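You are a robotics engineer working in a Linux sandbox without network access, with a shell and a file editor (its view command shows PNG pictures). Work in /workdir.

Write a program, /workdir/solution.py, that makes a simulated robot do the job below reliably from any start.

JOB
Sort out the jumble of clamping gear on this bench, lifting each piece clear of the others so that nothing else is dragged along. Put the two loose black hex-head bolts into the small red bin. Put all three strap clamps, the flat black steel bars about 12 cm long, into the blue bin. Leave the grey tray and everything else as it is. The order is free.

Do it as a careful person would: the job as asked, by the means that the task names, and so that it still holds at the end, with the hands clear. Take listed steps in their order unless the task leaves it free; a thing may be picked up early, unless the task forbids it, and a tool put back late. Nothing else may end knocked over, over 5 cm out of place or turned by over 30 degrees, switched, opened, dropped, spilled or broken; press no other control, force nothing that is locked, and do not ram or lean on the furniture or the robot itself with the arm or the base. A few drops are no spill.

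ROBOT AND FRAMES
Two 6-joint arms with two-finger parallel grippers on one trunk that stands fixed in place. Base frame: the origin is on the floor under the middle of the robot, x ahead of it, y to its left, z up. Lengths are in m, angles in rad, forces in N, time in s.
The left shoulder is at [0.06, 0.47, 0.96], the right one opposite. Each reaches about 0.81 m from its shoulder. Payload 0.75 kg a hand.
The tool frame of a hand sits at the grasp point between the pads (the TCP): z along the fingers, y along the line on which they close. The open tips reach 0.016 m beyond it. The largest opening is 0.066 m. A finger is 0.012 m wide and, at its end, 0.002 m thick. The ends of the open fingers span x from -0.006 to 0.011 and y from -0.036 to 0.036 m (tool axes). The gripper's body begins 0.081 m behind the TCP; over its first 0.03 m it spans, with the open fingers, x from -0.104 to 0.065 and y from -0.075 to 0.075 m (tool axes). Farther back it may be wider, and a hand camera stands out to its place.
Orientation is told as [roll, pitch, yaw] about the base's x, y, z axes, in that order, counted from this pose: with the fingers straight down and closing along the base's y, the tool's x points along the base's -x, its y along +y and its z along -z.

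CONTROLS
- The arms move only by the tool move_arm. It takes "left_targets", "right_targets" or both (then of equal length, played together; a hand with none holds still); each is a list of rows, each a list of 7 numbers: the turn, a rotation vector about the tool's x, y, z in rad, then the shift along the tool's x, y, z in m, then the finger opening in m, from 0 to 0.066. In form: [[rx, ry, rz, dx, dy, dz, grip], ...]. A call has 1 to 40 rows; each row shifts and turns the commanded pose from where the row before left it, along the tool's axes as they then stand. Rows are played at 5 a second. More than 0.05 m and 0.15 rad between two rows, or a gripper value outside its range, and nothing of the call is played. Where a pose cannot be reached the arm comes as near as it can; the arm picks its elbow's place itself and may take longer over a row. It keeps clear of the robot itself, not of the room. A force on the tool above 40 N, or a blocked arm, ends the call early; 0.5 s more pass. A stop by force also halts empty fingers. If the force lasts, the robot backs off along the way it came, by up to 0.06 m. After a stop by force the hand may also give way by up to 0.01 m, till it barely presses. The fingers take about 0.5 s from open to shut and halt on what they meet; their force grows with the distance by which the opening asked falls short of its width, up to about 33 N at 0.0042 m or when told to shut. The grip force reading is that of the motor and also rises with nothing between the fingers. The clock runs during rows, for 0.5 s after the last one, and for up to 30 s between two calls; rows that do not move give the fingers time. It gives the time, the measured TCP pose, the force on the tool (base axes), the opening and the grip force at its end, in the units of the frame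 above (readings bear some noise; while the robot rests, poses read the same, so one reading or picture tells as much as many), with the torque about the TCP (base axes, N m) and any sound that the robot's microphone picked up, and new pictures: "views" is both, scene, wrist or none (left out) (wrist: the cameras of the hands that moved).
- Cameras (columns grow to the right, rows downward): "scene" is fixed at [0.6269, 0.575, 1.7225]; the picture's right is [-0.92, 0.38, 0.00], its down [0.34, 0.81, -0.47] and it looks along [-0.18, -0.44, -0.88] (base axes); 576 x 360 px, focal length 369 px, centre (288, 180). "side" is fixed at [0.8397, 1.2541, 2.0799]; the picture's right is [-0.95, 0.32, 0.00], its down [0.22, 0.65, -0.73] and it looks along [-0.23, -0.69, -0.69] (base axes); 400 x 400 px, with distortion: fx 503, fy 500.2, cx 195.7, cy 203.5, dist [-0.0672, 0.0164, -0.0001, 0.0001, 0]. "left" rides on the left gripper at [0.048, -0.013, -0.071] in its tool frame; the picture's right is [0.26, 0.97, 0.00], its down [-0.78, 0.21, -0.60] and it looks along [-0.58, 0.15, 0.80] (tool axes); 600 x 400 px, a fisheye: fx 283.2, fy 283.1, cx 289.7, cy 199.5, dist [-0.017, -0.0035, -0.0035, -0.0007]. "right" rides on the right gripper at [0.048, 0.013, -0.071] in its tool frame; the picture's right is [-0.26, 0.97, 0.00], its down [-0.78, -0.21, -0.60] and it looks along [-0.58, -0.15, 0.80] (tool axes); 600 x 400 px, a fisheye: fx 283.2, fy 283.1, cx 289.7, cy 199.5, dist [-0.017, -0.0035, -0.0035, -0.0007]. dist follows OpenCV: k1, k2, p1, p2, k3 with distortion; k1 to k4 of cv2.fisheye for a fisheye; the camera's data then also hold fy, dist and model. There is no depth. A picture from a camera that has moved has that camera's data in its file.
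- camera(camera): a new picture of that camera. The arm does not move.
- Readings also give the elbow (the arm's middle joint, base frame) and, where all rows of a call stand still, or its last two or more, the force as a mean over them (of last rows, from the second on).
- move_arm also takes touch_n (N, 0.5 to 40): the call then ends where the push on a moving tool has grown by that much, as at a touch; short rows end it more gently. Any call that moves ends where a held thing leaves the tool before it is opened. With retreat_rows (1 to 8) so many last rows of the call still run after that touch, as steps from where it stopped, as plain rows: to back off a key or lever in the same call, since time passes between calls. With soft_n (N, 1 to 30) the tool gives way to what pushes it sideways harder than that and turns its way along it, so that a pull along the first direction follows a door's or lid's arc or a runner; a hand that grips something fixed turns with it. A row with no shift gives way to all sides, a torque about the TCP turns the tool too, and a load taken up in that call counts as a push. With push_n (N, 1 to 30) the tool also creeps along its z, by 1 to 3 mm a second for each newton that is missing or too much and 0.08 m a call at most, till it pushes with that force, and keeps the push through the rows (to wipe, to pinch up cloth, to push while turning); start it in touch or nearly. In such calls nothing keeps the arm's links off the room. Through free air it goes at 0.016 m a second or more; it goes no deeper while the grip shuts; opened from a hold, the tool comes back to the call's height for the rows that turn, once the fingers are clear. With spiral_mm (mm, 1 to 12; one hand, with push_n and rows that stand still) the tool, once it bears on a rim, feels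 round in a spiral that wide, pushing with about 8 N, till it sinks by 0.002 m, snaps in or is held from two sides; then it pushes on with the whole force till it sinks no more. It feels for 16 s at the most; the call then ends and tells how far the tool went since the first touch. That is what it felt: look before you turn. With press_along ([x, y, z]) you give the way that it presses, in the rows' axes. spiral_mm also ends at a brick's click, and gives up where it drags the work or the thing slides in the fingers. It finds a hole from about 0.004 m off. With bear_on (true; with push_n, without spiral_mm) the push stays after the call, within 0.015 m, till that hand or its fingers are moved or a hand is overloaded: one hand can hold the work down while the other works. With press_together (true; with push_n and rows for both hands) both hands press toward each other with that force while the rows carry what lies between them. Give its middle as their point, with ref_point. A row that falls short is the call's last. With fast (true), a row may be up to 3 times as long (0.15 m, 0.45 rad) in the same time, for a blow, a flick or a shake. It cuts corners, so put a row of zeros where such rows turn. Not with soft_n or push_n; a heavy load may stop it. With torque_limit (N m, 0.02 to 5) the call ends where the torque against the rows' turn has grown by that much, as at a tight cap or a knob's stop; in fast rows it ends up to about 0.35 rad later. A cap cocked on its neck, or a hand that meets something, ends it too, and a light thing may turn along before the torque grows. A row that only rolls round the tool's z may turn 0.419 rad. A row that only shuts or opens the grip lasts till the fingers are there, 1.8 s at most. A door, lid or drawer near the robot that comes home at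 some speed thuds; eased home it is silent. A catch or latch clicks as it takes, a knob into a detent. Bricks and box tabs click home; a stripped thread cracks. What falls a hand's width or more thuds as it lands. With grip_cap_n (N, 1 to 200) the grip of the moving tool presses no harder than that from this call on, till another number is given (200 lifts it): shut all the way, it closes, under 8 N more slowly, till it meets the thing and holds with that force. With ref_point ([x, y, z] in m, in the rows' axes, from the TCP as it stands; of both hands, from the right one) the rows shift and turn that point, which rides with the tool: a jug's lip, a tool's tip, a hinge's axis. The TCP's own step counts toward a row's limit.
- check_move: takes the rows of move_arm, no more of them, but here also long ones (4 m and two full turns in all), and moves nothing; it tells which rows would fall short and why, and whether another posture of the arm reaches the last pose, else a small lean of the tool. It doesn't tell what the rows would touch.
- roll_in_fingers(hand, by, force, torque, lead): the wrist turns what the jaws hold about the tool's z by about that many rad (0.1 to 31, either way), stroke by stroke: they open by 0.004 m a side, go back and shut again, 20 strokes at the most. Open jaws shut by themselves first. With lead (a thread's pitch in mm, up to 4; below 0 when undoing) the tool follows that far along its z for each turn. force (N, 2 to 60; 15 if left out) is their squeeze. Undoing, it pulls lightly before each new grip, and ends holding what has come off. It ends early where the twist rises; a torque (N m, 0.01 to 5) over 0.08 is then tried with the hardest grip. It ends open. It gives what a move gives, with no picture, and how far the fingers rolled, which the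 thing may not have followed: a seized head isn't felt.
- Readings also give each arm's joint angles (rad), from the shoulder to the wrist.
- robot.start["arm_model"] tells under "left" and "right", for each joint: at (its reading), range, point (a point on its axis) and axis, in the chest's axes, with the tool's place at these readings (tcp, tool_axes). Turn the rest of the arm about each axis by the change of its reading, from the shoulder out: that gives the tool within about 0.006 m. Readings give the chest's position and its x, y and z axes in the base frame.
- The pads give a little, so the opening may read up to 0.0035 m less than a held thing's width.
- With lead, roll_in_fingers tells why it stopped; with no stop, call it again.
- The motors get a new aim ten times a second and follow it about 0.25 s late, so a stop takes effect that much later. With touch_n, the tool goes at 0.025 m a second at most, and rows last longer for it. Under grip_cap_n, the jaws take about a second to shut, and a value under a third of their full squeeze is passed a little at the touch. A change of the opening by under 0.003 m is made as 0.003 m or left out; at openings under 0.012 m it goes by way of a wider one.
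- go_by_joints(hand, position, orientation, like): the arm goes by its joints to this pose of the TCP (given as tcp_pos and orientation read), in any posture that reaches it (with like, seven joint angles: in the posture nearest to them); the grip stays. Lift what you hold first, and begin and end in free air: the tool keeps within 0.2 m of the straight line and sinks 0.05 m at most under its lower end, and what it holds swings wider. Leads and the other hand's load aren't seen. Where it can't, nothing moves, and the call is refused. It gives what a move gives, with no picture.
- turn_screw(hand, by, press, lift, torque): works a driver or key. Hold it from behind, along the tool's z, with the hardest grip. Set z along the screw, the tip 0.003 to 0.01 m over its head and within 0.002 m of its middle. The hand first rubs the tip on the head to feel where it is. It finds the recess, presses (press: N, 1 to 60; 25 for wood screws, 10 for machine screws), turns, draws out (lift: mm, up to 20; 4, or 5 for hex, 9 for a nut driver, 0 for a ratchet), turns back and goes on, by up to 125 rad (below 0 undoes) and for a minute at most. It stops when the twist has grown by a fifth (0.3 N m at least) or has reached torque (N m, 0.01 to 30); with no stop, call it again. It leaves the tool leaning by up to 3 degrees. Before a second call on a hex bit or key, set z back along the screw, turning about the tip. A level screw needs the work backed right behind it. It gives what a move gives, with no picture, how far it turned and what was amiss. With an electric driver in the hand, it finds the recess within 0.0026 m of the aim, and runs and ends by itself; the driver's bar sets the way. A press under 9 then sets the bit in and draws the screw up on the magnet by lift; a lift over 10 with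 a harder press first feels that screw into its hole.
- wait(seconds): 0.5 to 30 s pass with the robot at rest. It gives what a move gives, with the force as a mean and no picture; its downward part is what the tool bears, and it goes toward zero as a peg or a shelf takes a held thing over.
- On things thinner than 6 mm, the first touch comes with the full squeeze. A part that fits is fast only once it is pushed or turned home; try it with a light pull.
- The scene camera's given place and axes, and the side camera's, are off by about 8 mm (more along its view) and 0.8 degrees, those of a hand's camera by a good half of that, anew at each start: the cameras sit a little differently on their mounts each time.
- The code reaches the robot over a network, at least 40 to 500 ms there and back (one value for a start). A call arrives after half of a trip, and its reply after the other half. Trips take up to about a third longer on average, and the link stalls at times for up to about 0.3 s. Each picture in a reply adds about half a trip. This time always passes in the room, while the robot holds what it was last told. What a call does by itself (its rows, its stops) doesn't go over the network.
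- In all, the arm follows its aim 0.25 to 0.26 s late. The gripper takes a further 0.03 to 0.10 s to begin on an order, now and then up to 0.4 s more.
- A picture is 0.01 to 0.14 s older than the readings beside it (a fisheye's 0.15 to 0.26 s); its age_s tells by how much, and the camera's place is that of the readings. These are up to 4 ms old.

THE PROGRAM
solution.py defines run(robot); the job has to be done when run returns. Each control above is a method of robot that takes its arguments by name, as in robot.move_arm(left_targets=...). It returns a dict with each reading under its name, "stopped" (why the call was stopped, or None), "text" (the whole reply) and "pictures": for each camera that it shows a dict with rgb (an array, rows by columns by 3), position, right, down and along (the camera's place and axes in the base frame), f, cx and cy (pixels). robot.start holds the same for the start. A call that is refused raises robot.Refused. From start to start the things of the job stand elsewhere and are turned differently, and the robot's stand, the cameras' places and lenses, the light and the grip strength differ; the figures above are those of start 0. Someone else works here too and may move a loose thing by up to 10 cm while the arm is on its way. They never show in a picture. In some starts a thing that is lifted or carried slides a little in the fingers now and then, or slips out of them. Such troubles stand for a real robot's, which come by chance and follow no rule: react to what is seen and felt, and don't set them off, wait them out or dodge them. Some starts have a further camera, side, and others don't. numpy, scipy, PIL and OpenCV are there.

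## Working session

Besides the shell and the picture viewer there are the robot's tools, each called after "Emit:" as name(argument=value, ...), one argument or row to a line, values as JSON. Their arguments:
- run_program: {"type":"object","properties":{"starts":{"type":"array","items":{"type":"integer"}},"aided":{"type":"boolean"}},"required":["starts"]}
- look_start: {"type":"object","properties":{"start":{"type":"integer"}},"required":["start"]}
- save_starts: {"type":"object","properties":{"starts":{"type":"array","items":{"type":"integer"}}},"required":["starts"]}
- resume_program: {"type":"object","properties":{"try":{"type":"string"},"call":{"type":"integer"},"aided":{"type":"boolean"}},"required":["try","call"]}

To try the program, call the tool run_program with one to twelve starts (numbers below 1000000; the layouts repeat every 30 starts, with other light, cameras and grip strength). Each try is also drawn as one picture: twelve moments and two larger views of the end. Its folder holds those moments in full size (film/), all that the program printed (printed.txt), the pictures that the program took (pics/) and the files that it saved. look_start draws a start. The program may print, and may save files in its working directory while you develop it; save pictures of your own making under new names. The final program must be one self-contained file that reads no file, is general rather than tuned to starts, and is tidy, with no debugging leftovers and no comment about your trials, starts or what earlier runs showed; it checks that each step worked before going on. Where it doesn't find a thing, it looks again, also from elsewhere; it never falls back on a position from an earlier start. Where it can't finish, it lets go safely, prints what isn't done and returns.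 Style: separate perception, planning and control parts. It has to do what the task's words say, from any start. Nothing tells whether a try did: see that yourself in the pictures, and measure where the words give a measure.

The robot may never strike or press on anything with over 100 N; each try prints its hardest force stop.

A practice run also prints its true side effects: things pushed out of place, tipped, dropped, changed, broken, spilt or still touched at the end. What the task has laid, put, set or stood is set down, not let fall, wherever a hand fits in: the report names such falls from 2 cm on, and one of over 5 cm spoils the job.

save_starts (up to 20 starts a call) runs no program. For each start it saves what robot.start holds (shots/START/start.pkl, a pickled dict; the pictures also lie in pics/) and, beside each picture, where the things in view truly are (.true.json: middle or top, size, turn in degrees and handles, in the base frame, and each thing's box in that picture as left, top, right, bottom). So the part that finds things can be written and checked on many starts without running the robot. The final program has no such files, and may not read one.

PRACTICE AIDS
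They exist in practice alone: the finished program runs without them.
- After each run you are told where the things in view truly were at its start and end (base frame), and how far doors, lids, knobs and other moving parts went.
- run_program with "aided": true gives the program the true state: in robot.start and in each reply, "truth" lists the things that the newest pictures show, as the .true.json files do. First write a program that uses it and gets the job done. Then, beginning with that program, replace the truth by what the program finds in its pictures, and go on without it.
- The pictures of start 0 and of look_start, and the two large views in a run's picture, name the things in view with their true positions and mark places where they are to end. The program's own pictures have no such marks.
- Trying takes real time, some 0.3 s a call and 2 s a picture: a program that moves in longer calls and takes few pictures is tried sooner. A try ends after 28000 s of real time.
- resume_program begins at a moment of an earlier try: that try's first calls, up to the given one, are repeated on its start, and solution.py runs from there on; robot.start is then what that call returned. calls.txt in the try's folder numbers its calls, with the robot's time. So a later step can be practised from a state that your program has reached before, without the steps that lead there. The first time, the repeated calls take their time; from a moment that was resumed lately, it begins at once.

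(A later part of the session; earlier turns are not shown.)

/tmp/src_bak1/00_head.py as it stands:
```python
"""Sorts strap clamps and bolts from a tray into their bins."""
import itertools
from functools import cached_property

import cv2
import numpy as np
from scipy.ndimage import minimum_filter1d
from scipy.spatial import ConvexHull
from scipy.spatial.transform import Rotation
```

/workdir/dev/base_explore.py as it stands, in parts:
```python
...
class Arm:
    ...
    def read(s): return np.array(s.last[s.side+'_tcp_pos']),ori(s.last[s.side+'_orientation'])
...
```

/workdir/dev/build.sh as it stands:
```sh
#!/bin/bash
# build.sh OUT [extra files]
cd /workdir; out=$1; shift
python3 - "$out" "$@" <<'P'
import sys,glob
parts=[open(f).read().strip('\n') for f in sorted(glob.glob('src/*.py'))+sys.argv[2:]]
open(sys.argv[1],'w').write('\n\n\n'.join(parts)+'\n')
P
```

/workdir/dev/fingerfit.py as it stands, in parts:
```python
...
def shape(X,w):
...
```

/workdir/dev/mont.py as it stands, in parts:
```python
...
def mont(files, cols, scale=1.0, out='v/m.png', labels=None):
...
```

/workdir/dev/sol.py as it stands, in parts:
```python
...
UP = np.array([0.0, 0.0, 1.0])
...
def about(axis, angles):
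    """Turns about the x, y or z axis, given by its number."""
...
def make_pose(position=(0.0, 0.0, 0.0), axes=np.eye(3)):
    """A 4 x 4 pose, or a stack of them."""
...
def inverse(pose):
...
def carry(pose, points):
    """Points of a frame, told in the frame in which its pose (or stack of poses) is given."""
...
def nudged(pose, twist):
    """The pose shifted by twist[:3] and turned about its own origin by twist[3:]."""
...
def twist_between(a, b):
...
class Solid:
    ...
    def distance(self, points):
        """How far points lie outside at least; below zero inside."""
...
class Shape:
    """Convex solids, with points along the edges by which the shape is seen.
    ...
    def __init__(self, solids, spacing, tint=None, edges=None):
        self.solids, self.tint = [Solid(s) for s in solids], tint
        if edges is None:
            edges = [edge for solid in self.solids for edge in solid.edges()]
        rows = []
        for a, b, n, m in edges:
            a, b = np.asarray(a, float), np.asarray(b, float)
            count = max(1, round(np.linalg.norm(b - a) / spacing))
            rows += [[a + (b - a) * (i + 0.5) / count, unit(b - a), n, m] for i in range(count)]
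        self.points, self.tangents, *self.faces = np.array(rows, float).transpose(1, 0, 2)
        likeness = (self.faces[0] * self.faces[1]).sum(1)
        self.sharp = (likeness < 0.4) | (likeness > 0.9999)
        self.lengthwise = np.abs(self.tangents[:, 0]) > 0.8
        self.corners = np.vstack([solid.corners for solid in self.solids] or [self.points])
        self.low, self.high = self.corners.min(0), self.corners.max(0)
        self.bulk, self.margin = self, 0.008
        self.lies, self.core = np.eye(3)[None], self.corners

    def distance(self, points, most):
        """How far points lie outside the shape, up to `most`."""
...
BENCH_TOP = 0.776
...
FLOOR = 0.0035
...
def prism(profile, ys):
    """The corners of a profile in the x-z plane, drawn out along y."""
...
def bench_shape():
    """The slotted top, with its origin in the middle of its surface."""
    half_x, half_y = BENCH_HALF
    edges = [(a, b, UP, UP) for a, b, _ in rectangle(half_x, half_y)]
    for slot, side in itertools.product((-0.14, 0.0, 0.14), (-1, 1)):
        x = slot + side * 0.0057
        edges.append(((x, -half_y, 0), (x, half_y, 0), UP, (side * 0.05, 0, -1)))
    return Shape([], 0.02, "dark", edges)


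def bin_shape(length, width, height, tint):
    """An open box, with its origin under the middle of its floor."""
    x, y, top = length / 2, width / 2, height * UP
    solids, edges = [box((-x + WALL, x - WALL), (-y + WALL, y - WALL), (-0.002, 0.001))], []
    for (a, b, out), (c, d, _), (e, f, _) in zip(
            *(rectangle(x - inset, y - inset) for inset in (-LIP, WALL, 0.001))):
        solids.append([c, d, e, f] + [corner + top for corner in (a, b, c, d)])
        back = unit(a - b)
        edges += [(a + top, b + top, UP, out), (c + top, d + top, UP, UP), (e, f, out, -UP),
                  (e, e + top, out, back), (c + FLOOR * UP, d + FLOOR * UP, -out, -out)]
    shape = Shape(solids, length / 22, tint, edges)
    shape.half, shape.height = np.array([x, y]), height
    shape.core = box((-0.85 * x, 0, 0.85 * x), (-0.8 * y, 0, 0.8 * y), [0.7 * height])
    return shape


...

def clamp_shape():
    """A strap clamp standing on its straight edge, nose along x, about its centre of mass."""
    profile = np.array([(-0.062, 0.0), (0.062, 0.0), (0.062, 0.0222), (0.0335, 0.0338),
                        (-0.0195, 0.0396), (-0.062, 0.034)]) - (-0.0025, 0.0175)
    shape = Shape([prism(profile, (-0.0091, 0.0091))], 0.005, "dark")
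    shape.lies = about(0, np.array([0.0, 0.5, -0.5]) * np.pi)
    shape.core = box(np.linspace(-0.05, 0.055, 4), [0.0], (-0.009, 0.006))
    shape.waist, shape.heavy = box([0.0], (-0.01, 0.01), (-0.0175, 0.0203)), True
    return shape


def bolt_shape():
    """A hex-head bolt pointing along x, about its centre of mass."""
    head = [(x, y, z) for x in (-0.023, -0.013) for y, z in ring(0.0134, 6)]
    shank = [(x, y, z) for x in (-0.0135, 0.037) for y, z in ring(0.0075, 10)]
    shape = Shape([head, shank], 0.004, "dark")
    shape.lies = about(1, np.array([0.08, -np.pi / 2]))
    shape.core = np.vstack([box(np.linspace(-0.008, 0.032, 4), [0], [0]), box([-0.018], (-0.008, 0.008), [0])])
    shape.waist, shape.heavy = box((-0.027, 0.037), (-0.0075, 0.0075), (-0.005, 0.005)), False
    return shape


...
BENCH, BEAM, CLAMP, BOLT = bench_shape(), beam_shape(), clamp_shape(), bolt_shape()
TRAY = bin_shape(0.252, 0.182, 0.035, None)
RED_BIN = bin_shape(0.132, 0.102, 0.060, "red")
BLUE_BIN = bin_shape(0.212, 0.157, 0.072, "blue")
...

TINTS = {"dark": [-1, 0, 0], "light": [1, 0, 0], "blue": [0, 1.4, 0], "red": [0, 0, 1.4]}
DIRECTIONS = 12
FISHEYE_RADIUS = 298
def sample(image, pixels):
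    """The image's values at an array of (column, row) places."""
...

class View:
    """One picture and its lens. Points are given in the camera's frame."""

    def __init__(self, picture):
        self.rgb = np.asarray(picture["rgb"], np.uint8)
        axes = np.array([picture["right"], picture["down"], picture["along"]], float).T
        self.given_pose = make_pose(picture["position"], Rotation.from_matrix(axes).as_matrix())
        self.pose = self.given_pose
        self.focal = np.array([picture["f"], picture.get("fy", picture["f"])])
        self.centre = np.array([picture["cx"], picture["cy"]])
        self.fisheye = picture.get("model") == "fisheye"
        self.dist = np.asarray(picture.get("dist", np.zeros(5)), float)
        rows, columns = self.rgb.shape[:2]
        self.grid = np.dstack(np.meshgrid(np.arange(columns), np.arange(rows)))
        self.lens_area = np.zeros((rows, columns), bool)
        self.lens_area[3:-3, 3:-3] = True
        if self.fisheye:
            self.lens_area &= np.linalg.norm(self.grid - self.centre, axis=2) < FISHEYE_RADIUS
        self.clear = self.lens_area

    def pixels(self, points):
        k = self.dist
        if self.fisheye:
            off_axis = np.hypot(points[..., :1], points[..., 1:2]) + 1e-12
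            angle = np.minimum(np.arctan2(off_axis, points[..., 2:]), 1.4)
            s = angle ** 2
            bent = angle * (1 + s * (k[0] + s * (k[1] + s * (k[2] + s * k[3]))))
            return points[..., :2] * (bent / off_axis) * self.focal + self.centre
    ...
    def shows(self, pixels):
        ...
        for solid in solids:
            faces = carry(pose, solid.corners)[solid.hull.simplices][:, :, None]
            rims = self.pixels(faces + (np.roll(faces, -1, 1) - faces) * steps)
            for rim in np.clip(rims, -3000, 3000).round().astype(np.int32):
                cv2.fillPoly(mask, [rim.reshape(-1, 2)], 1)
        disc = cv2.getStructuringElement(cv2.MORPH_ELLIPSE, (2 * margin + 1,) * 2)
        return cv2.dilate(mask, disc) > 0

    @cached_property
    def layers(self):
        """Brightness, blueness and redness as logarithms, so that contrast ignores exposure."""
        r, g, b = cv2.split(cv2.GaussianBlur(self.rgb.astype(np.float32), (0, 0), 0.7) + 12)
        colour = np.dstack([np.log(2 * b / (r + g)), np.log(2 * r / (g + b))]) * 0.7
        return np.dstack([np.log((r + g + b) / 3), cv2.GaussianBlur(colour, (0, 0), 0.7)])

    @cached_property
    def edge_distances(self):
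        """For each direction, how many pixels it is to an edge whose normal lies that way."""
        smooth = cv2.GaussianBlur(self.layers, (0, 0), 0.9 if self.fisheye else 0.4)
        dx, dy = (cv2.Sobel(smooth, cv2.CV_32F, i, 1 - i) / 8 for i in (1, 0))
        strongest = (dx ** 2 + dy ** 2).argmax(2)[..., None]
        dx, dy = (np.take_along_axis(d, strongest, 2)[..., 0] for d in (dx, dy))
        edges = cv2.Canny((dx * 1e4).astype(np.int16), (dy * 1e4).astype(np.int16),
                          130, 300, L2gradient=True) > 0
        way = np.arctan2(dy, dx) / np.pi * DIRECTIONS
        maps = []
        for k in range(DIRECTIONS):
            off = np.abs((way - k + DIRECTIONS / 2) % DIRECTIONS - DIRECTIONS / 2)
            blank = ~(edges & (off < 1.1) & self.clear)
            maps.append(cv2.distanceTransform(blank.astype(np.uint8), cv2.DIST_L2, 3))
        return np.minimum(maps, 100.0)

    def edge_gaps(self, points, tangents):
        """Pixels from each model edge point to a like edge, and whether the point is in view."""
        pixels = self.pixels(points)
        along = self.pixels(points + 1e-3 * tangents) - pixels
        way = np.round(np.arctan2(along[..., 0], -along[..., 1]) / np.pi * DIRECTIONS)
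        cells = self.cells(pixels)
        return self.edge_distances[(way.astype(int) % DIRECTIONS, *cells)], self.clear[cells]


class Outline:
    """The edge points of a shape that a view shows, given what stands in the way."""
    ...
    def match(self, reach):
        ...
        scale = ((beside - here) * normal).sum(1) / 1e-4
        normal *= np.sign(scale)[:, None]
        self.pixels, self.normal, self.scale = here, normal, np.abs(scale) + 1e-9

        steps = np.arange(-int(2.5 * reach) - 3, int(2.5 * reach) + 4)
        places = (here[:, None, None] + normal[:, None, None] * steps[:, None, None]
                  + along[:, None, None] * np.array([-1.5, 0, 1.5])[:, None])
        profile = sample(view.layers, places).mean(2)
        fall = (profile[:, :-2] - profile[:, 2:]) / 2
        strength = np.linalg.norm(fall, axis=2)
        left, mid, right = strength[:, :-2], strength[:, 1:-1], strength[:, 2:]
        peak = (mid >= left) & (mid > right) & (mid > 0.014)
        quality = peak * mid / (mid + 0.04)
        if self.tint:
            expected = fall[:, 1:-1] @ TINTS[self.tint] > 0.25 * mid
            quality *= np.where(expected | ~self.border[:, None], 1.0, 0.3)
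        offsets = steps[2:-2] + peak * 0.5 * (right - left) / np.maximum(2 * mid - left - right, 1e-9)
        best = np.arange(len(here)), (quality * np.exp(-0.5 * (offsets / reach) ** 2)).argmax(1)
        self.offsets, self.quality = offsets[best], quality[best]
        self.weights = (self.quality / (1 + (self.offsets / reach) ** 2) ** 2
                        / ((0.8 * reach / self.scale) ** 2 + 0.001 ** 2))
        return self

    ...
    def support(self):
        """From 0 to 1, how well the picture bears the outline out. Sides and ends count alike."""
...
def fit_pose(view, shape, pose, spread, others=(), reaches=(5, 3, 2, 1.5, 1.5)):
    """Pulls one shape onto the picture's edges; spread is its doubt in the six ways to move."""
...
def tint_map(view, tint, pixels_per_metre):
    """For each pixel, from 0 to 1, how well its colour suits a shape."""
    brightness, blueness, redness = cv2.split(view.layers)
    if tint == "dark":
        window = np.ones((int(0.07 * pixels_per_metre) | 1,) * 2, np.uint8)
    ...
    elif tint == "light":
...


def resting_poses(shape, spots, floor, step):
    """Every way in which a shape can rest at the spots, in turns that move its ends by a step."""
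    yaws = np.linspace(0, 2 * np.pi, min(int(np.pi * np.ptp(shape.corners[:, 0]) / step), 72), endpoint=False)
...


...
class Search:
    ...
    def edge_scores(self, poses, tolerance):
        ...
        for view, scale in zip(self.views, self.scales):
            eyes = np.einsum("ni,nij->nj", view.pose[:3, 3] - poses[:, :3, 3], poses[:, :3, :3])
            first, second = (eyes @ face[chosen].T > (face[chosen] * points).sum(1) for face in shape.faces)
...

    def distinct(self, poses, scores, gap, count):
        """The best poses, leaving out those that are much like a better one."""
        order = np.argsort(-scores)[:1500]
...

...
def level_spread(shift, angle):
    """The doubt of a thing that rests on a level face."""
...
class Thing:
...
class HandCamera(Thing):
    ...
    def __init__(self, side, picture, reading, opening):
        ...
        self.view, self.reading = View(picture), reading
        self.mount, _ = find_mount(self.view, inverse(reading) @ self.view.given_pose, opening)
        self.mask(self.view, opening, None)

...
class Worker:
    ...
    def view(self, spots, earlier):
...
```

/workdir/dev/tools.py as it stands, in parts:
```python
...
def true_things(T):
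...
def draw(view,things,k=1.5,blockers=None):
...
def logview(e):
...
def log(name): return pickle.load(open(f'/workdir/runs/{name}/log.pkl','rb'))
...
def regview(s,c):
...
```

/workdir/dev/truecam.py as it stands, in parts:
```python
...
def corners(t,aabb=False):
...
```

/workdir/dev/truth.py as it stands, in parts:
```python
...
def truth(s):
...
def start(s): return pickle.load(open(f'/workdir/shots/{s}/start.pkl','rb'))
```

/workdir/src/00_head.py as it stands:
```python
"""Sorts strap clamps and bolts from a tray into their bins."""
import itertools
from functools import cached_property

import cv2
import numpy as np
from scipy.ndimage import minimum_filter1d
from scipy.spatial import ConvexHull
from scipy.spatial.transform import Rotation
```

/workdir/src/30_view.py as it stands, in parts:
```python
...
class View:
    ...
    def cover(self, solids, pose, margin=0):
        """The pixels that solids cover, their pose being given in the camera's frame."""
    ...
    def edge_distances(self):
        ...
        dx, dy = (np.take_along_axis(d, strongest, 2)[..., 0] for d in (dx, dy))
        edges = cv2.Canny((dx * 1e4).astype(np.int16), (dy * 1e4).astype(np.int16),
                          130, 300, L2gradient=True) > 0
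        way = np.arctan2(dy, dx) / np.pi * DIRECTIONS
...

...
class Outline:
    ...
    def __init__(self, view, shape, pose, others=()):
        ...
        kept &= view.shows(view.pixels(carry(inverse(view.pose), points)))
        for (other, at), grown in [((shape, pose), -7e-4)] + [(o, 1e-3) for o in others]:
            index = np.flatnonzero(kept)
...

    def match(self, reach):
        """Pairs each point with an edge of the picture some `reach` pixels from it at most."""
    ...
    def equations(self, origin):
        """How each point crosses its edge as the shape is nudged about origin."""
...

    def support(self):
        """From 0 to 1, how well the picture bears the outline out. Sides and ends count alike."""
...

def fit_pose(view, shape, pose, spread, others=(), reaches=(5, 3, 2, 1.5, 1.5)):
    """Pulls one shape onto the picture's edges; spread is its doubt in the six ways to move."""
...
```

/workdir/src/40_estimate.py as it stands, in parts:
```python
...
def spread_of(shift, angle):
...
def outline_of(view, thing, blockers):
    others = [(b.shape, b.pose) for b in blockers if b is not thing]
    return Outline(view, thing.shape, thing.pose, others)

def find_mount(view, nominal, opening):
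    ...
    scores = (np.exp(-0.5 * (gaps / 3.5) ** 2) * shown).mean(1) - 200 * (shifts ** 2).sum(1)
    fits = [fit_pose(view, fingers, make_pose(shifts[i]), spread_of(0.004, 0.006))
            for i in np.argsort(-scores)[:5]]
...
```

View /workdir/v/a.png

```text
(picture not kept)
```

```bash
cd /workdir && export OMP_NUM_THREADS=1 && cp -r src /tmp/src_bak1 && cp dev/sol.py dev/sol_old.py
cat > dev/t8.py <<'E'
from tools import *
# support of true pieces against that of shifted ones
rng=np.random.default_rng(0)
def frames():
    for n in ('009_start30','009_start27','009_start8'):
        for e in log(n)[2:]: yield logview(e)
    for s in range(30):
        for c in ('left','right'): yield regview(s,c),true_things(truth(s))
R={}
for v,T in frames():
    for t in T:
        if t.shape in(BENCH,BEAM): continue
        oth=[(b.shape,b.pose) for b in T if b is not t]
        o=Outline(v,t.shape,t.pose,oth)
        if o.share_in_view<.4: continue
        p,o=fit_pose(v,t.shape,t.pose,level_spread(.002,.03),oth,(2,1.5)); R.setdefault((t.name,1),[]).append(o.support())
        w=[]
        for k in range(6):
            a=rng.uniform(0,7); d=rng.uniform(.025,.1)
            p,o=fit_pose(v,t.shape,nudged(t.pose,[d*np.cos(a),d*np.sin(a),0,0,0,rng.normal()*.3]),level_spread(.002,.03),oth,(3,1.5))
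            if o.share_in_view>.4: w.append(o.support())
        R.setdefault((t.name,0),[]).extend(w)
for k in sorted(R): print(k,len(R[k]),np.percentile(R[k],[1,5,25,50] if k[1] else [50,90,97,99.5]))
E
cd dev && time python3 t8.py
```

```text
('long hex bolt', 0) 637 [0.231 0.374 0.443 0.501]
('long hex bolt', 1) 163 [0.648 0.696 0.767 0.794]
('parts bin', 0) 228 [0.267 0.351 0.393 0.425]
('parts bin', 1) 44 [0.676 0.718 0.761 0.79 ]
('reject bin', 0) 210 [0.265 0.343 0.411 0.461]
('reject bin', 1) 49 [0.532 0.608 0.711 0.753]
('report tray', 0) 468 [0.327 0.411 0.452 0.5  ]
('report tray', 1) 97 [0.713 0.749 0.811 0.846]
('strap clamp', 0) 880 [0.283 0.409 0.467 0.533]
('strap clamp', 1) 210 [0.457 0.508 0.609 0.696]
real	0m27.160s
user	0m26.098s
sys	0m0.514s
```

```bash
cd /workdir && export OMP_NUM_THREADS=1 && python3 - <<'E'
p='src/30_view.py'; s=open(p).read()
s=s.replace('''TINTS = {"dark": [-1, 0, 0], "light": [1, 0, 0], "blue": [0, 1.4, 0], "red": [0, 0, 1.4]}
''','')
s=s.replace('''    @cached_property
    def edge_distances(self):''','''    @cached_property
    def tints(self):
        """The measures of colour by which things stand out."""
        brightness, blueness, redness = cv2.split(self.layers)
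        return {"light": brightness, "blue": 1.4 * blueness, "red": 1.4 * redness,
                "dark": -brightness - 1.5 * np.maximum(blueness, redness - 0.3)}

    @cached_property
    def grain(self):
        """For each pixel, the slope of the layers that mere noise gives."""
        level = np.exp(cv2.blur(self.layers[..., 0], (5, 5)))
        slopes = cv2.blur(self.layers[:, 2:] - self.layers[:, :-2], (1, 3)) / 2
        noise = np.linalg.norm(slopes, axis=2) * level[:, 1:-1]
        return np.percentile(noise[self.lens_area[:, 1:-1]], 35) / level

    @cached_property
    def edge_distances(self):''')
s=s.replace('''        fall = (profile[:, :-2] - profile[:, 2:]) / 2
        strength = np.linalg.norm(fall, axis=2)
''','''        strength = np.linalg.norm(profile[:, :-2] - profile[:, 2:], axis=2) / 2
''')
s=s.replace('''        peak = (mid >= left) & (mid > right) & (mid > 0.014)
''','''        faint = np.maximum(sample(view.grain, here)[:, None] * float(os.environ.get("K",3)), float(os.environ.get("F",.014)))
        peak = (mid >= left) & (mid > right) & (mid > faint)
''')
s=s.replace('''            expected = fall[:, 1:-1] @ TINTS[self.tint] > 0.25 * mid
''','''            tint = sample(view.tints[self.tint], places).mean(2)
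            expected = tint[:, 1:-3] - tint[:, 3:-1] > 0.5 * mid
''')
s=s.replace('DIRECTIONS = 12','import os\nDIRECTIONS = 12')
open(p,'w').write(s)
E
dev/build.sh dev/sol.py; cd dev; python3 -c "
from tools import *
for c in ('left','scene','side'):
    print(c,np.array([ (lambda v:(v.grain*np.exp(cv2.blur(v.layers[...,0],(5,5))))[0,0])(View(start(s)['pictures'][c])) for s in range(20)]).round(2))
"; (K=2.5 python3 t8.py > /tmp/a & K=4 python3 t8.py > /tmp/b; wait; paste /tmp/a /tmp/b)
```

```text
left [0.76 0.62 0.45 0.63 0.63 0.33 0.46 0.42 0.36 0.39 0.62 0.51 0.7  0.53 0.57 0.47 0.51 0.51 0.54 0.64]
scene [0.44 0.59 0.52 0.57 0.53 0.3  0.81 0.5  0.65 0.78 0.8  0.5  0.57 0.51 0.48 0.43 0.6  0.39 0.67 0.77]
side [0.63 0.68 0.77 0.73 0.62 0.55 0.58 0.76 0.65 0.58 0.62 0.7  0.69 0.5  0.7  0.64 0.82 0.44 0.7  0.53]
('long hex bolt', 0) 635 [0.203 0.346 0.398 0.474]	('long hex bolt', 0) 634 [0.158 0.3   0.368 0.434]
('long hex bolt', 1) 163 [0.648 0.692 0.767 0.788]	('long hex bolt', 1) 163 [0.643 0.676 0.748 0.778]
('parts bin', 0) 228 [0.23  0.297 0.336 0.356]	('parts bin', 0) 228 [0.172 0.252 0.302 0.34 ]
('parts bin', 1) 44 [0.655 0.718 0.761 0.789]	('parts bin', 1) 44 [0.619 0.716 0.745 0.774]
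('reject bin', 0) 211 [0.23  0.318 0.379 0.448]	('reject bin', 0) 210 [0.179 0.277 0.328 0.422]
('reject bin', 1) 49 [0.533 0.606 0.711 0.753]	('reject bin', 1) 49 [0.525 0.596 0.707 0.746]
('report tray', 0) 468 [0.294 0.376 0.427 0.485]	('report tray', 0) 469 [0.238 0.328 0.392 0.446]
('report tray', 1) 97 [0.697 0.744 0.807 0.842]	('report tray', 1) 97 [0.664 0.73  0.788 0.829]
('strap clamp', 0) 883 [0.224 0.36  0.422 0.474]	('strap clamp', 0) 879 [0.182 0.322 0.386 0.451]
('strap clamp', 1) 210 [0.429 0.484 0.604 0.697]	('strap clamp', 1) 210 [0.359 0.453 0.587 0.675]
```

```bash
cd /workdir && export OMP_NUM_THREADS=1 && python3 - <<'E'
import re
p='src/30_view.py'; s=open(p).read()
s=s.replace('import os\n','').replace('float(os.environ.get("K",3))','3').replace('float(os.environ.get("F",.014))','0.012')
s=s.replace('''    @cached_property
    def layers(self):''','''    def without(self, things):
        """The same view with the pixels of some things left out."""
        view = copy.copy(self)
        for thing in things:
            pose = inverse(self.pose) @ thing.pose
            view.clear = view.clear & ~self.cover(thing.shape.solids, pose, 2)
        return view

    @cached_property
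    def layers(self):''')
s=s.replace('''        edges = cv2.Canny((dx * 1e4).astype(np.int16), (dy * 1e4).astype(np.int16),
                          130, 300, L2gradient=True) > 0''','''        gain = 1e4 / np.maximum(self.grain / 0.01, 1)
        edges = cv2.Canny((dx * gain).astype(np.int16), (dy * gain).astype(np.int16),
                          130, 300, L2gradient=True) > 0''')
s=s[:s.index('    def support(self):')].rstrip()+'''


def support(outlines):
    """From 0 to 1, how well pictures bear a shape out. Its sides and its ends count alike."""
    hits, lengthwise, border = np.hstack([(o.hits(), o.lengthwise, o.border) for o in outlines])
    weights = np.array([lengthwise, 1 - lengthwise]) * (0.4 + 0.6 * border)
    return np.mean((weights @ hits + 0.9) / (weights.sum(1) + 3))


'''+s[s.index('def fit_pose'):]
s=s[:s.index('def fit_pose')]+'''def fit_pose(views, shape, pose, spread, others=(), reaches=(5, 3, 2, 1.5, 1.5)):
    """Pulls one shape onto the pictures' edges; spread is its doubt in the six ways to move."""
    start = pose
    stiffness = np.diag(np.asarray(spread, float) ** -2)
    for reach in reaches:
        firmness, pull = stiffness, -stiffness @ twist_between(start, pose)
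        for view in views:
            outline = Outline(view, shape, pose, others).match(reach)
            rows = outline.equations(pose[:3, 3])
            weighted = rows.T * outline.weights
            firmness = firmness + weighted @ rows
            pull += weighted @ (outline.offsets / outline.scale)
        pose = nudged(pose, np.linalg.solve(firmness, pull))
    return pose
'''
s=s.replace('''        for (other, at), grown in [((shape, pose), -7e-4)] + [(o, 1e-3) for o in others]:''','''        for other, at, grown in [(shape, pose, -7e-4)] + [(o.shape, o.pose, 1e-3) for o in others]:''')
open(p,'w').write(s)

p='src/40_estimate.py'; s=open(p).read()
s=s.replace('''    others = [(b.shape, b.pose) for b in blockers if b is not thing]
    return Outline(view, thing.shape, thing.pose, others)''','''    return Outline(view, thing.shape, thing.pose, [b for b in blockers if b is not thing])''')
s=s[:s.index('    fits = [fit_pose(view, fingers')]+'''    fits = [fit_pose([view], fingers, make_pose(shifts[i]), spread_of(0.004, 0.006))
            for i in np.argsort(-scores)[:5]]
    pose = max(fits, key=lambda fit: Outline(view, fingers, fit).match(1.5).hits().sum())
    return inverse(pose) @ nominal
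'''
open(p,'w').write(s)
p='src/00_head.py'; s=open(p).read()
s=s.replace('import itertools','import copy\nimport itertools'); open(p,'w').write(s)
E
grep -n "cached_property" src/*.py
```

```text
src/00_head.py:4:from functools import cached_property
src/30_view.py:79:    @cached_property
src/30_view.py:86:    @cached_property
src/30_view.py:93:    @cached_property
src/30_view.py:101:    @cached_property
```

```bash
cd /workdir && export OMP_NUM_THREADS=1 && python3 - <<'E'
p='src/30_view.py'; s=open(p).read()
a=s.index('    @cached_property\n    def layers'); b=s.index('    def edge_gaps')
s=s[:a]+s[b:]
s=s.replace('''class View:
''','''def colour_layers(rgb):
    """Brightness, blueness and redness as logarithms, so that contrast ignores exposure."""
    r, g, b = cv2.split(cv2.GaussianBlur(np.asarray(rgb, np.float32), (0, 0), 0.7) + 12)
    colour = np.dstack([np.log(2 * b / (r + g)), np.log(2 * r / (g + b))]) * 0.7
    return np.dstack([np.log((r + g + b) / 3), cv2.GaussianBlur(colour, (0, 0), 0.7)])


def grain_of(layers, area):
    """For each pixel, the slope of the layers that mere noise gives."""
    level = np.exp(cv2.blur(layers[..., 0], (5, 5)))
    slopes = cv2.blur(np.gradient(layers, axis=1), (1, 3))
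    return np.percentile((np.linalg.norm(slopes, axis=2) * level)[area], 35) / level


def edge_distances(layers, grain, blur):
    """For each direction, how many pixels it is to an edge whose normal lies that way."""
    smooth = cv2.GaussianBlur(layers, (0, 0), blur)
    dx, dy = (cv2.Sobel(smooth, cv2.CV_32F, i, 1 - i) / 8 for i in (1, 0))
    strongest, gain = (dx ** 2 + dy ** 2).argmax(2)[..., None], 100 / np.maximum(grain, 0.01)
    dx, dy = (np.take_along_axis(d, strongest, 2)[..., 0] * gain for d in (dx, dy))
    edges = cv2.Canny(dx.astype(np.int16), dy.astype(np.int16), 130, 300, L2gradient=True) > 0
    way, maps = np.arctan2(dy, dx) / np.pi * DIRECTIONS, []
    for k in range(DIRECTIONS):
        off = np.abs((way - k + DIRECTIONS / 2) % DIRECTIONS - DIRECTIONS / 2)
        blank = ~(edges & (off < 1.1))
        maps.append(cv2.distanceTransform(blank.astype(np.uint8), cv2.DIST_L2, 3))
    return np.minimum(maps, 100.0)


class View:
''')
s=s.replace('''        self.clear = self.lens_area

''','''        self.clear = self.lens_area
        self.layers = colour_layers(self.rgb)
        self.grain = grain_of(self.layers, self.lens_area)
        self.edge_distances = edge_distances(self.layers, self.grain, 0.9 if self.fisheye else 0.4)
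        brightness, blueness, redness = cv2.split(self.layers)
        self.tints = {"light": brightness, "blue": 1.4 * blueness, "red": 1.4 * redness,
                      "dark": -brightness - 1.5 * np.maximum(blueness, redness - 0.3)}

''',1)
open(p,'w').write(s)
p='src/00_head.py'; s=open(p).read()
s=s.replace('from functools import cached_property\n',''); open(p,'w').write(s)
p='src/10_geometry.py'; s=open(p).read()
s=s.replace('''        self.lies, self.core = np.eye(3)[None], self.corners
''','''        self.lies, self.core = np.eye(4)[None], self.corners
        self.rank, self.step, self.turn_period = 0, 0.025, 2 * np.pi
''')
open(p,'w').write(s)
p='src/20_models.py'; s=open(p).read()
s=s.replace('''    shape.half, shape.height = np.array([x, y]), height
''','''    shape.half, shape.height = np.array([x, y]), height
    shape.rank, shape.step, shape.turn_period = 2, 0.008 + length / 20, np.pi
''')
s=s.replace('''def clamp_shape():''','''def piece_shape(solids, spacing, attitudes):
    shape = Shape(solids, spacing, "dark")
    heights = FLOOR - 0.0005 - (attitudes[:, 2] @ shape.corners.T).min(1)
    shape.rank, shape.step = 1, spacing + 0.002
    shape.lies = make_pose(np.outer(heights, UP), attitudes)
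    return shape


def clamp_shape():''')
s=s.replace('''    shape = Shape([prism(profile, (-0.0091, 0.0091))], 0.005, "dark")
    shape.lies = about(0, np.array([0.0, 0.5, -0.5]) * np.pi)
''','''    attitudes = about(0, np.array([0.0, 0.5, -0.5]) * np.pi)
    shape = piece_shape([prism(profile, (-0.0091, 0.0091))], 0.005, attitudes)
''')
s=s.replace('''    shape = Shape([head, shank], 0.004, "dark")
    shape.lies = about(1, np.array([0.08, -np.pi / 2]))
''','''    shape = piece_shape([head, shank], 0.004, about(1, np.array([0.08, -np.pi / 2])))
''')
s=s.replace('''    return Shape([], 0.02, "dark", edges)''','''    shape = Shape([], 0.02, "dark", edges)
    shape.rank = 3
    return shape''')
open(p,'w').write(s)
E
cat > src/35_search.py <<'E'
# --------------------------------------------------------------------------------------
# Perception: searching pictures for a shape
# --------------------------------------------------------------------------------------

def tint_map(view, tint, pixels_per_metre):
    """For each pixel, from 0 to 1, how well its colour suits a shape."""
    tints = view.tints
    vivid = np.maximum(tints["blue"], tints["red"])
    if tint == "dark":
        window = np.ones((int(0.07 * pixels_per_metre) | 1,) * 2, np.uint8)
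        measure = cv2.morphologyEx(tints[tint], cv2.MORPH_TOPHAT, window) / 0.6 * (vivid < 0.63)
    elif tint == "light":
        measure = 1.6 + (tints[tint] - np.percentile(tints[tint], 95)) / 0.4 - 3.5 * np.abs(tints["blue"])
    elif tint:
        measure = (tints[tint] - 0.3) / 0.28
    else:
        measure = 2 - vivid / 0.21
    return np.clip(measure, 0, 1)


def resting_poses(shape, spots):
    """Every way in which a shape can rest at the spots, in turns that move its ends by a step."""
    count = shape.turn_period * min(np.ptp(shape.corners[:, 0]) / 2 / shape.step, 11.5)
    yaws = np.linspace(0, shape.turn_period, int(count), endpoint=False)
    places = make_pose(spots[:, None] * (1, 1, 0) + BENCH_TOP * UP, about(2, yaws))
    return (places[:, :, None] @ shape.lies).reshape(-1, 4, 4)


def spots_around(pose, half, step):
    xs, ys = (np.linspace(-h, h, int(2 * h / step) + 2) for h in half)
    return carry(pose, np.dstack([*np.meshgrid(xs, ys), np.zeros((len(ys), len(xs)))]).reshape(-1, 3))


def overlap(shape, pose, things):
    """How deep a shape would reach into other things."""
    points = carry(pose, np.vstack([shape.points, shape.core]) if shape.rank == 1 else shape.points)
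    return -min((t.shape.distance(carry(inverse(t.pose), points), 0.0).min() for t in things), default=0)


class Search:
    """Finds the pose at which a shape agrees best with some views, among known things."""

    def __init__(self, views, shape, near, others):
        self.shape, self.others = shape, others
        self.views = [view.without([t for t in others if t.shape.rank <= shape.rank]) for view in views]
        self.scales = [view.focal[0] / np.linalg.norm(view.pose[:3, 3] - near) for view in views]
        self.tints = [tint_map(view, shape.tint, scale) for view, scale in zip(views, self.scales)]
        self.random = np.random.default_rng(0)
        self.chosen = self.random.permutation(len(shape.points))[:130]

    def colour_scores(self, poses):
        points, total, count = carry(poses, self.shape.core), 0.4, 1.0
        for view, tint in zip(self.views, self.tints):
            cells = view.cells(view.pixels(carry(inverse(view.pose), points.reshape(-1, 3))))
            shown = view.clear[cells].reshape(len(poses), -1)
            total += (tint[cells].reshape(shown.shape) * shown).sum(1)
            count += shown.sum(1)
        return total / count

    def edge_scores(self, poses, tolerance):
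        shape, chosen = self.shape, self.chosen
        points, total, count = shape.points[chosen], 0.0, 0.0
        for view, scale in zip(self.views, self.scales):
            eyes = np.einsum("ni,nij->nj", view.pose[:3, 3] - poses[:, :3, 3], poses[:, :3, :3])
            first, second = (eyes @ face[chosen].T > (face[chosen] * points).sum(1) for face in shape.faces)
            kept = (first != second) | (first & shape.sharp[chosen])
            to_camera = inverse(view.pose) @ poses
            groups = (2 * np.arange(len(poses))[:, None] + shape.lengthwise[chosen])[kept]
            gaps, shown = view.edge_gaps(carry(to_camera, points)[kept],
                                         (shape.tangents[chosen] @ to_camera[:, :3, :3].swapaxes(1, 2))[kept])
            closeness = np.exp(-0.5 * (gaps / max(tolerance * scale, 1.2)) ** 2)
            total += np.bincount(groups, closeness * shown, 2 * len(poses))
            count += np.bincount(groups, np.where(shown, 1.0, 0.2), 2 * len(poses))
        return (total / (count + 2)).reshape(-1, 2).mean(1)

    def distinct(self, poses, scores, count):
        """The best poses, leaving out those that are much like a better one."""
        order = np.argsort(-scores)[:2500]
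        marks, kept = carry(poses[order], np.array([self.shape.low, self.shape.high])), []
        while len(order) and len(kept) < count:
            kept.append(order[0])
            apart = np.abs(marks - marks[0]).max((1, 2)) > 1.2 * self.shape.step
            order, marks = order[apart], marks[apart]
        return poses[kept]

    def narrow_down(self, poses, count, tilting):
        """From poses that lie a step apart to a few that fit closely."""
        colours, step = self.colour_scores(poses), self.shape.step
        poses = poses[colours >= min(max(np.sort(colours)[-20000:][0], 0.52), colours.max() - 0.1)]
        angle = 1.5 / np.ptp(self.shape.corners[:, 0])
        scatter = np.array([1, 1, 1, angle, angle, angle] if tilting else [1, 1, 0, 0, 0, angle])
        for share, parents in ((0.6, 15 * count), (0.35, 6 * count), (0.2, 2 * count), (0.12, count)):
            scores = np.concatenate([self.edge_scores(part, share * step) * (0.4 + self.colour_scores(part))
                                     for part in np.array_split(poses, len(poses) // 3000 + 1)])
            best = self.distinct(poses, scores, parents)
            twists = self.random.normal(size=(len(best), 30, 6)) * scatter * 0.7 * share * step
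            poses = np.concatenate([best, nudged(best[:, None], twists).reshape(-1, 4, 4)])
        return best

    def judge(self, pose):
        """How well the views bear a pose out, and the largest share of the shape that one shows."""
        outlines = [Outline(view, self.shape, pose, self.others).match(1.5) for view in self.views]
        score = support(outlines) * min(0.35 + self.colour_scores(pose[None])[0], 1)
        return score, max(outline.share_in_view for outline in outlines)

    def candidates(self, spots, tilting=False):
        """Scores and poses at which the shape may rest near the spots, best first."""
        shape, found = self.shape, []
        spread = (spread_of if tilting else level_spread)(0.004, 0.06)
        reaches = (4, 2.5, 1.5) if self.views[0].fisheye else (2, 1.5)
        for pose in self.narrow_down(resting_poses(shape, spots), 8, tilting):
            pose = fit_pose(self.views, shape, pose, spread, self.others, reaches)
            score, share = self.judge(pose)
            if share > 0.35 and overlap(shape, pose, self.others) < 0.004:
                found.append((score, pose))
        return sorted(found, key=lambda candidate: -candidate[0])
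E
sed -i 's/self.mount, _ = find_mount/self.mount = find_mount/' src/50_scene.py
dev/build.sh dev/sol.py; cat > dev/t6.py <<'E'
from tools import *
import time
# single unregistered fixed view: best true and best wrong score
c=sys.argv[1]
for s in map(int,sys.argv[2:] or range(70)):
    v=View(start(s)['pictures'][c]); A=true_things(truth(s)); K=[]; line=str(s); t0=time.time(); flag=False
    for shape in (BLUE_BIN,RED_BIN,TRAY):
        t=[t for t in A if t.shape is shape][0]; cen=make_pose([.5,0,BENCH_TOP])
        R=Search([v],shape,cen[:3,3],K).candidates(spots_around(cen,(.3,.55),shape.step))
        ok=[np.linalg.norm(tw[:3])<.05 and abs((np.degrees(tw[5])+90)%180-90)<12 for _,p in R for tw in [twist_between(t.pose,p)]]
        a=max([r[0] for r,o in zip(R,ok) if o],default=0); b=max([r[0] for r,o in zip(R,ok) if not o],default=0)
        line+=' %d/%d'%(100*a,100*b)+'!'*int(a<b+.05)
        if R and R[0][0]>.55: K.append(Thing('',shape,R[0][1]))
    print(line,'%.0fs'%(time.time()-t0),end=' | ' if s%4!=3 else '\n',flush=True)
E
cd dev; (python3 t6.py scene > /tmp/a & python3 t6.py side > /tmp/b; wait; cat /tmp/a; echo; echo; cat /tmp/b)
```

```text
0 80/34 59/44 76/76! 2s | 1 56/33 54/46 66/58 2s | 2 60/44 62/40 71/58 2s | 3 43/0 0/0! 62/46 1s
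4 79/47 65/49 88/61 2s | 5 55/35 67/32 70/69! 2s | 6 57/40 65/37 59/59! 1s | 7 73/43 59/42 66/59 2s
8 77/39 72/55 62/52 1s | 9 76/0 44/45! 68/80! 1s | 10 64/32 48/49! 71/51 1s | 11 68/39 70/51 84/57 1s
12 64/33 52/67! 68/60 2s | 13 41/33 55/50! 54/56! 1s | 14 60/0 52/40 70/57 1s | 15 54/42 72/45 62/50 1s
16 70/0 65/48 72/62 1s | 17 62/41 75/44 74/64 1s | 18 63/36 71/47 69/47 2s | 19 69/0 61/38 71/54 1s
20 69/0 66/50 67/63! 1s | 21 64/0 51/47! 70/47 1s | 22 81/0 46/35 64/50 1s | 23 74/39 44/40! 67/64! 1s
24 75/30 66/51 72/61 1s | 25 74/40 65/46 68/75! 1s | 26 63/41 51/50! 69/59 1s | 27 37/47! 90/0 78/46 1s
28 35/29 44/33 53/45 1s | 29 76/45 69/42 65/49 2s | 30 68/45 58/53! 73/51 1s | 31 75/42 66/50 66/73! 1s
32 52/37 44/35 66/50 1s | 33 62/31 56/41 75/56 2s | 34 65/0 66/44 75/60 2s | 35 37/24 71/42 76/52 1s
36 68/0 68/54 70/70! 2s | 37 61/45 73/43 79/66 2s | 38 65/42 33/39! 70/61 1s | 39 57/39 41/42! 61/62! 1s
40 59/42 54/45 55/56! 1s | 41 80/0 53/46 65/55 1s | 42 65/30 39/49! 69/61 1s | 43 62/34 0/37! 56/65! 1s
44 73/41 65/47 70/59 1s | 45 62/40 55/44 72/0 1s | 46 77/0 61/41 79/83! 1s | 47 46/54! 52/47! 63/50 1s
48 67/50 77/50 83/56 1s | 49 58/0 66/46 60/46 1s | 50 48/36 68/48 57/58! 1s | 51 57/0 55/47 59/67! 1s
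52 72/35 74/55 79/55 1s | 53 64/37 58/50 73/57 1s | 54 78/33 47/43! 69/55 1s | 55 83/35 66/41 80/49 1s
56 58/42 54/47 74/65 1s | 57 48/33 82/61 65/63! 1s | 58 59/33 53/36 70/46 1s | 59 82/0 73/50 86/64 1s
60 60/33 48/37 61/48 1s | 61 66/46 68/48 74/53 2s | 62 59/0 63/39 73/0 1s | 63 79/39 63/54 68/53 2s
64 76/47 56/41 67/66! 1s | 65 80/42 69/43 66/42 1s | 66 59/39 0/74! 68/55 1s | 67 60/42 68/49 74/73! 2s
68 54/0 40/31 69/0 1s | 69 76/0 74/56 77/72 1s | 

0 71/43 62/43 69/63 2s | 1 59/42 45/49! 59/66! 1s | 2 53/43 64/46 71/57 1s | 3 46/34 21/30! 57/45 1s
4 77/47 67/51 83/67 1s | 5 65/39 78/59 61/61! 1s | 6 66/0 57/41 71/65 2s | 7 78/45 58/48 75/75! 1s
8 66/42 71/60 73/63 2s | 9 70/0 47/47! 66/68! 1s | 10 0/28! 87/36 74/48 1s | 11 70/41 71/46 71/60 1s
12 69/50 66/52 72/70! 2s | 13 64/41 60/49 65/62! 2s | 14 71/50 57/46 67/52 2s | 15 72/53 52/41 80/62 1s
16 67/46 60/48 69/65! 1s | 17 55/44 60/46 54/47 2s | 18 76/48 71/46 85/65 2s | 19 73/43 48/45! 62/57 1s
20 58/35 64/58 68/62 1s | 21 45/32 83/45 81/45 1s | 22 57/31 0/32! 68/73! 1s | 23 68/39 67/44 75/70! 1s
24 64/33 54/51! 74/73! 1s | 25 66/44 73/44 72/64 1s | 26 69/25 48/44! 73/61 1s | 27 63/36 59/49 52/72! 1s
28 69/37 58/39 58/61! 2s | 29 78/40 68/52 77/62 1s | 30 61/36 0/23! 54/64! 1s | 31 42/32 54/37 74/0 1s
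32 67/38 23/30! 77/65 1s | 33 16/17! 64/45 65/49 1s | 34 47/34 51/45 52/54! 1s | 35 76/53 75/52 61/58! 2s
36 64/0 56/51 67/62 1s | 37 73/48 80/53 81/59 2s | 38 47/37 40/41! 76/52 1s | 39 76/0 64/45 75/60 2s
40 0/27! 83/47 66/47 1s | 41 73/43 52/56! 71/55 2s | 42 76/39 57/53! 73/57 1s | 43 77/0 41/41! 60/64! 1s
44 34/33! 59/44 71/49 1s | 45 64/36 40/29 74/55 1s | 46 63/35 54/43 76/71! 1s | 47 53/50! 51/54! 70/0 1s
48 64/51 49/48! 65/53 1s | 49 43/35 62/40 62/46 1s | 50 63/32 0/38! 63/59! 1s | 51 65/36 56/41 68/60 2s
52 72/41 74/41 78/69 2s | 53 79/49 74/61 70/59 1s | 54 82/0 63/52 55/54! 2s | 55 79/49 68/39 83/66 1s
56 62/54 67/55 74/58 2s | 57 69/44 50/45 0/62! 1s | 58 70/44 70/46 64/56 2s | 59 69/48 62/47 75/66 2s
60 58/35 47/37 57/60! 1s | 61 60/0 64/59 69/71! 1s | 62 60/29 66/0 73/49 2s | 63 77/49 62/45 72/70! 1s
64 0/17! 84/32 65/50 1s | 65 66/45 61/51 77/51 2s | 66 72/0 49/36 66/69! 1s | 67 45/0 39/40! 50/53! 1s
68 0/13! 67/49 58/50 1s | 69 73/49 71/44 76/68 1s | 
```

```bash
cd /workdir/dev && export OMP_NUM_THREADS=1 && cat >> tools.py <<'E'
def crop(v,T,k=4,size=(400,300),blockers=None):
    im=draw(v,T,k,blockers); c=v.pixels(carry(inverse(v.pose),T[0].pose[None,:3,3]))[0]*k
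    return cv2.getRectSubPix(im,size,(float(c[0]),float(c[1])))
E
python3 -c "
from tools import *
ims=[];lab=[]
for s,c,shape in ((0,'scene',TRAY),(9,'scene',TRAY),(46,'scene',TRAY),(27,'side',TRAY),(12,'scene',RED_BIN),(66,'scene',RED_BIN),(9,'scene',RED_BIN),(43,'scene',RED_BIN),(27,'scene',BLUE_BIN),(47,'scene',BLUE_BIN),(13,'scene',BLUE_BIN),(10,'scene',RED_BIN)):
    v=View(start(s)['pictures'][c]); cen=make_pose([.5,0,BENCH_TOP]); K=[t for t in true_things(truth(s)) if shape is TRAY and t.shape in(RED_BIN,BLUE_BIN)]
    R=Search([v],shape,cen[:3,3],K).candidates(spots_around(cen,(.3,.55),shape.step))
    ims.append(crop(v,[Thing('',shape,R[s==0][1])],3)); lab.append('%d %.2f'%(s,R[0][0]))
mont(ims,4,1,'/workdir/v/a.png',lab)
"
```

```text
(no output)
```

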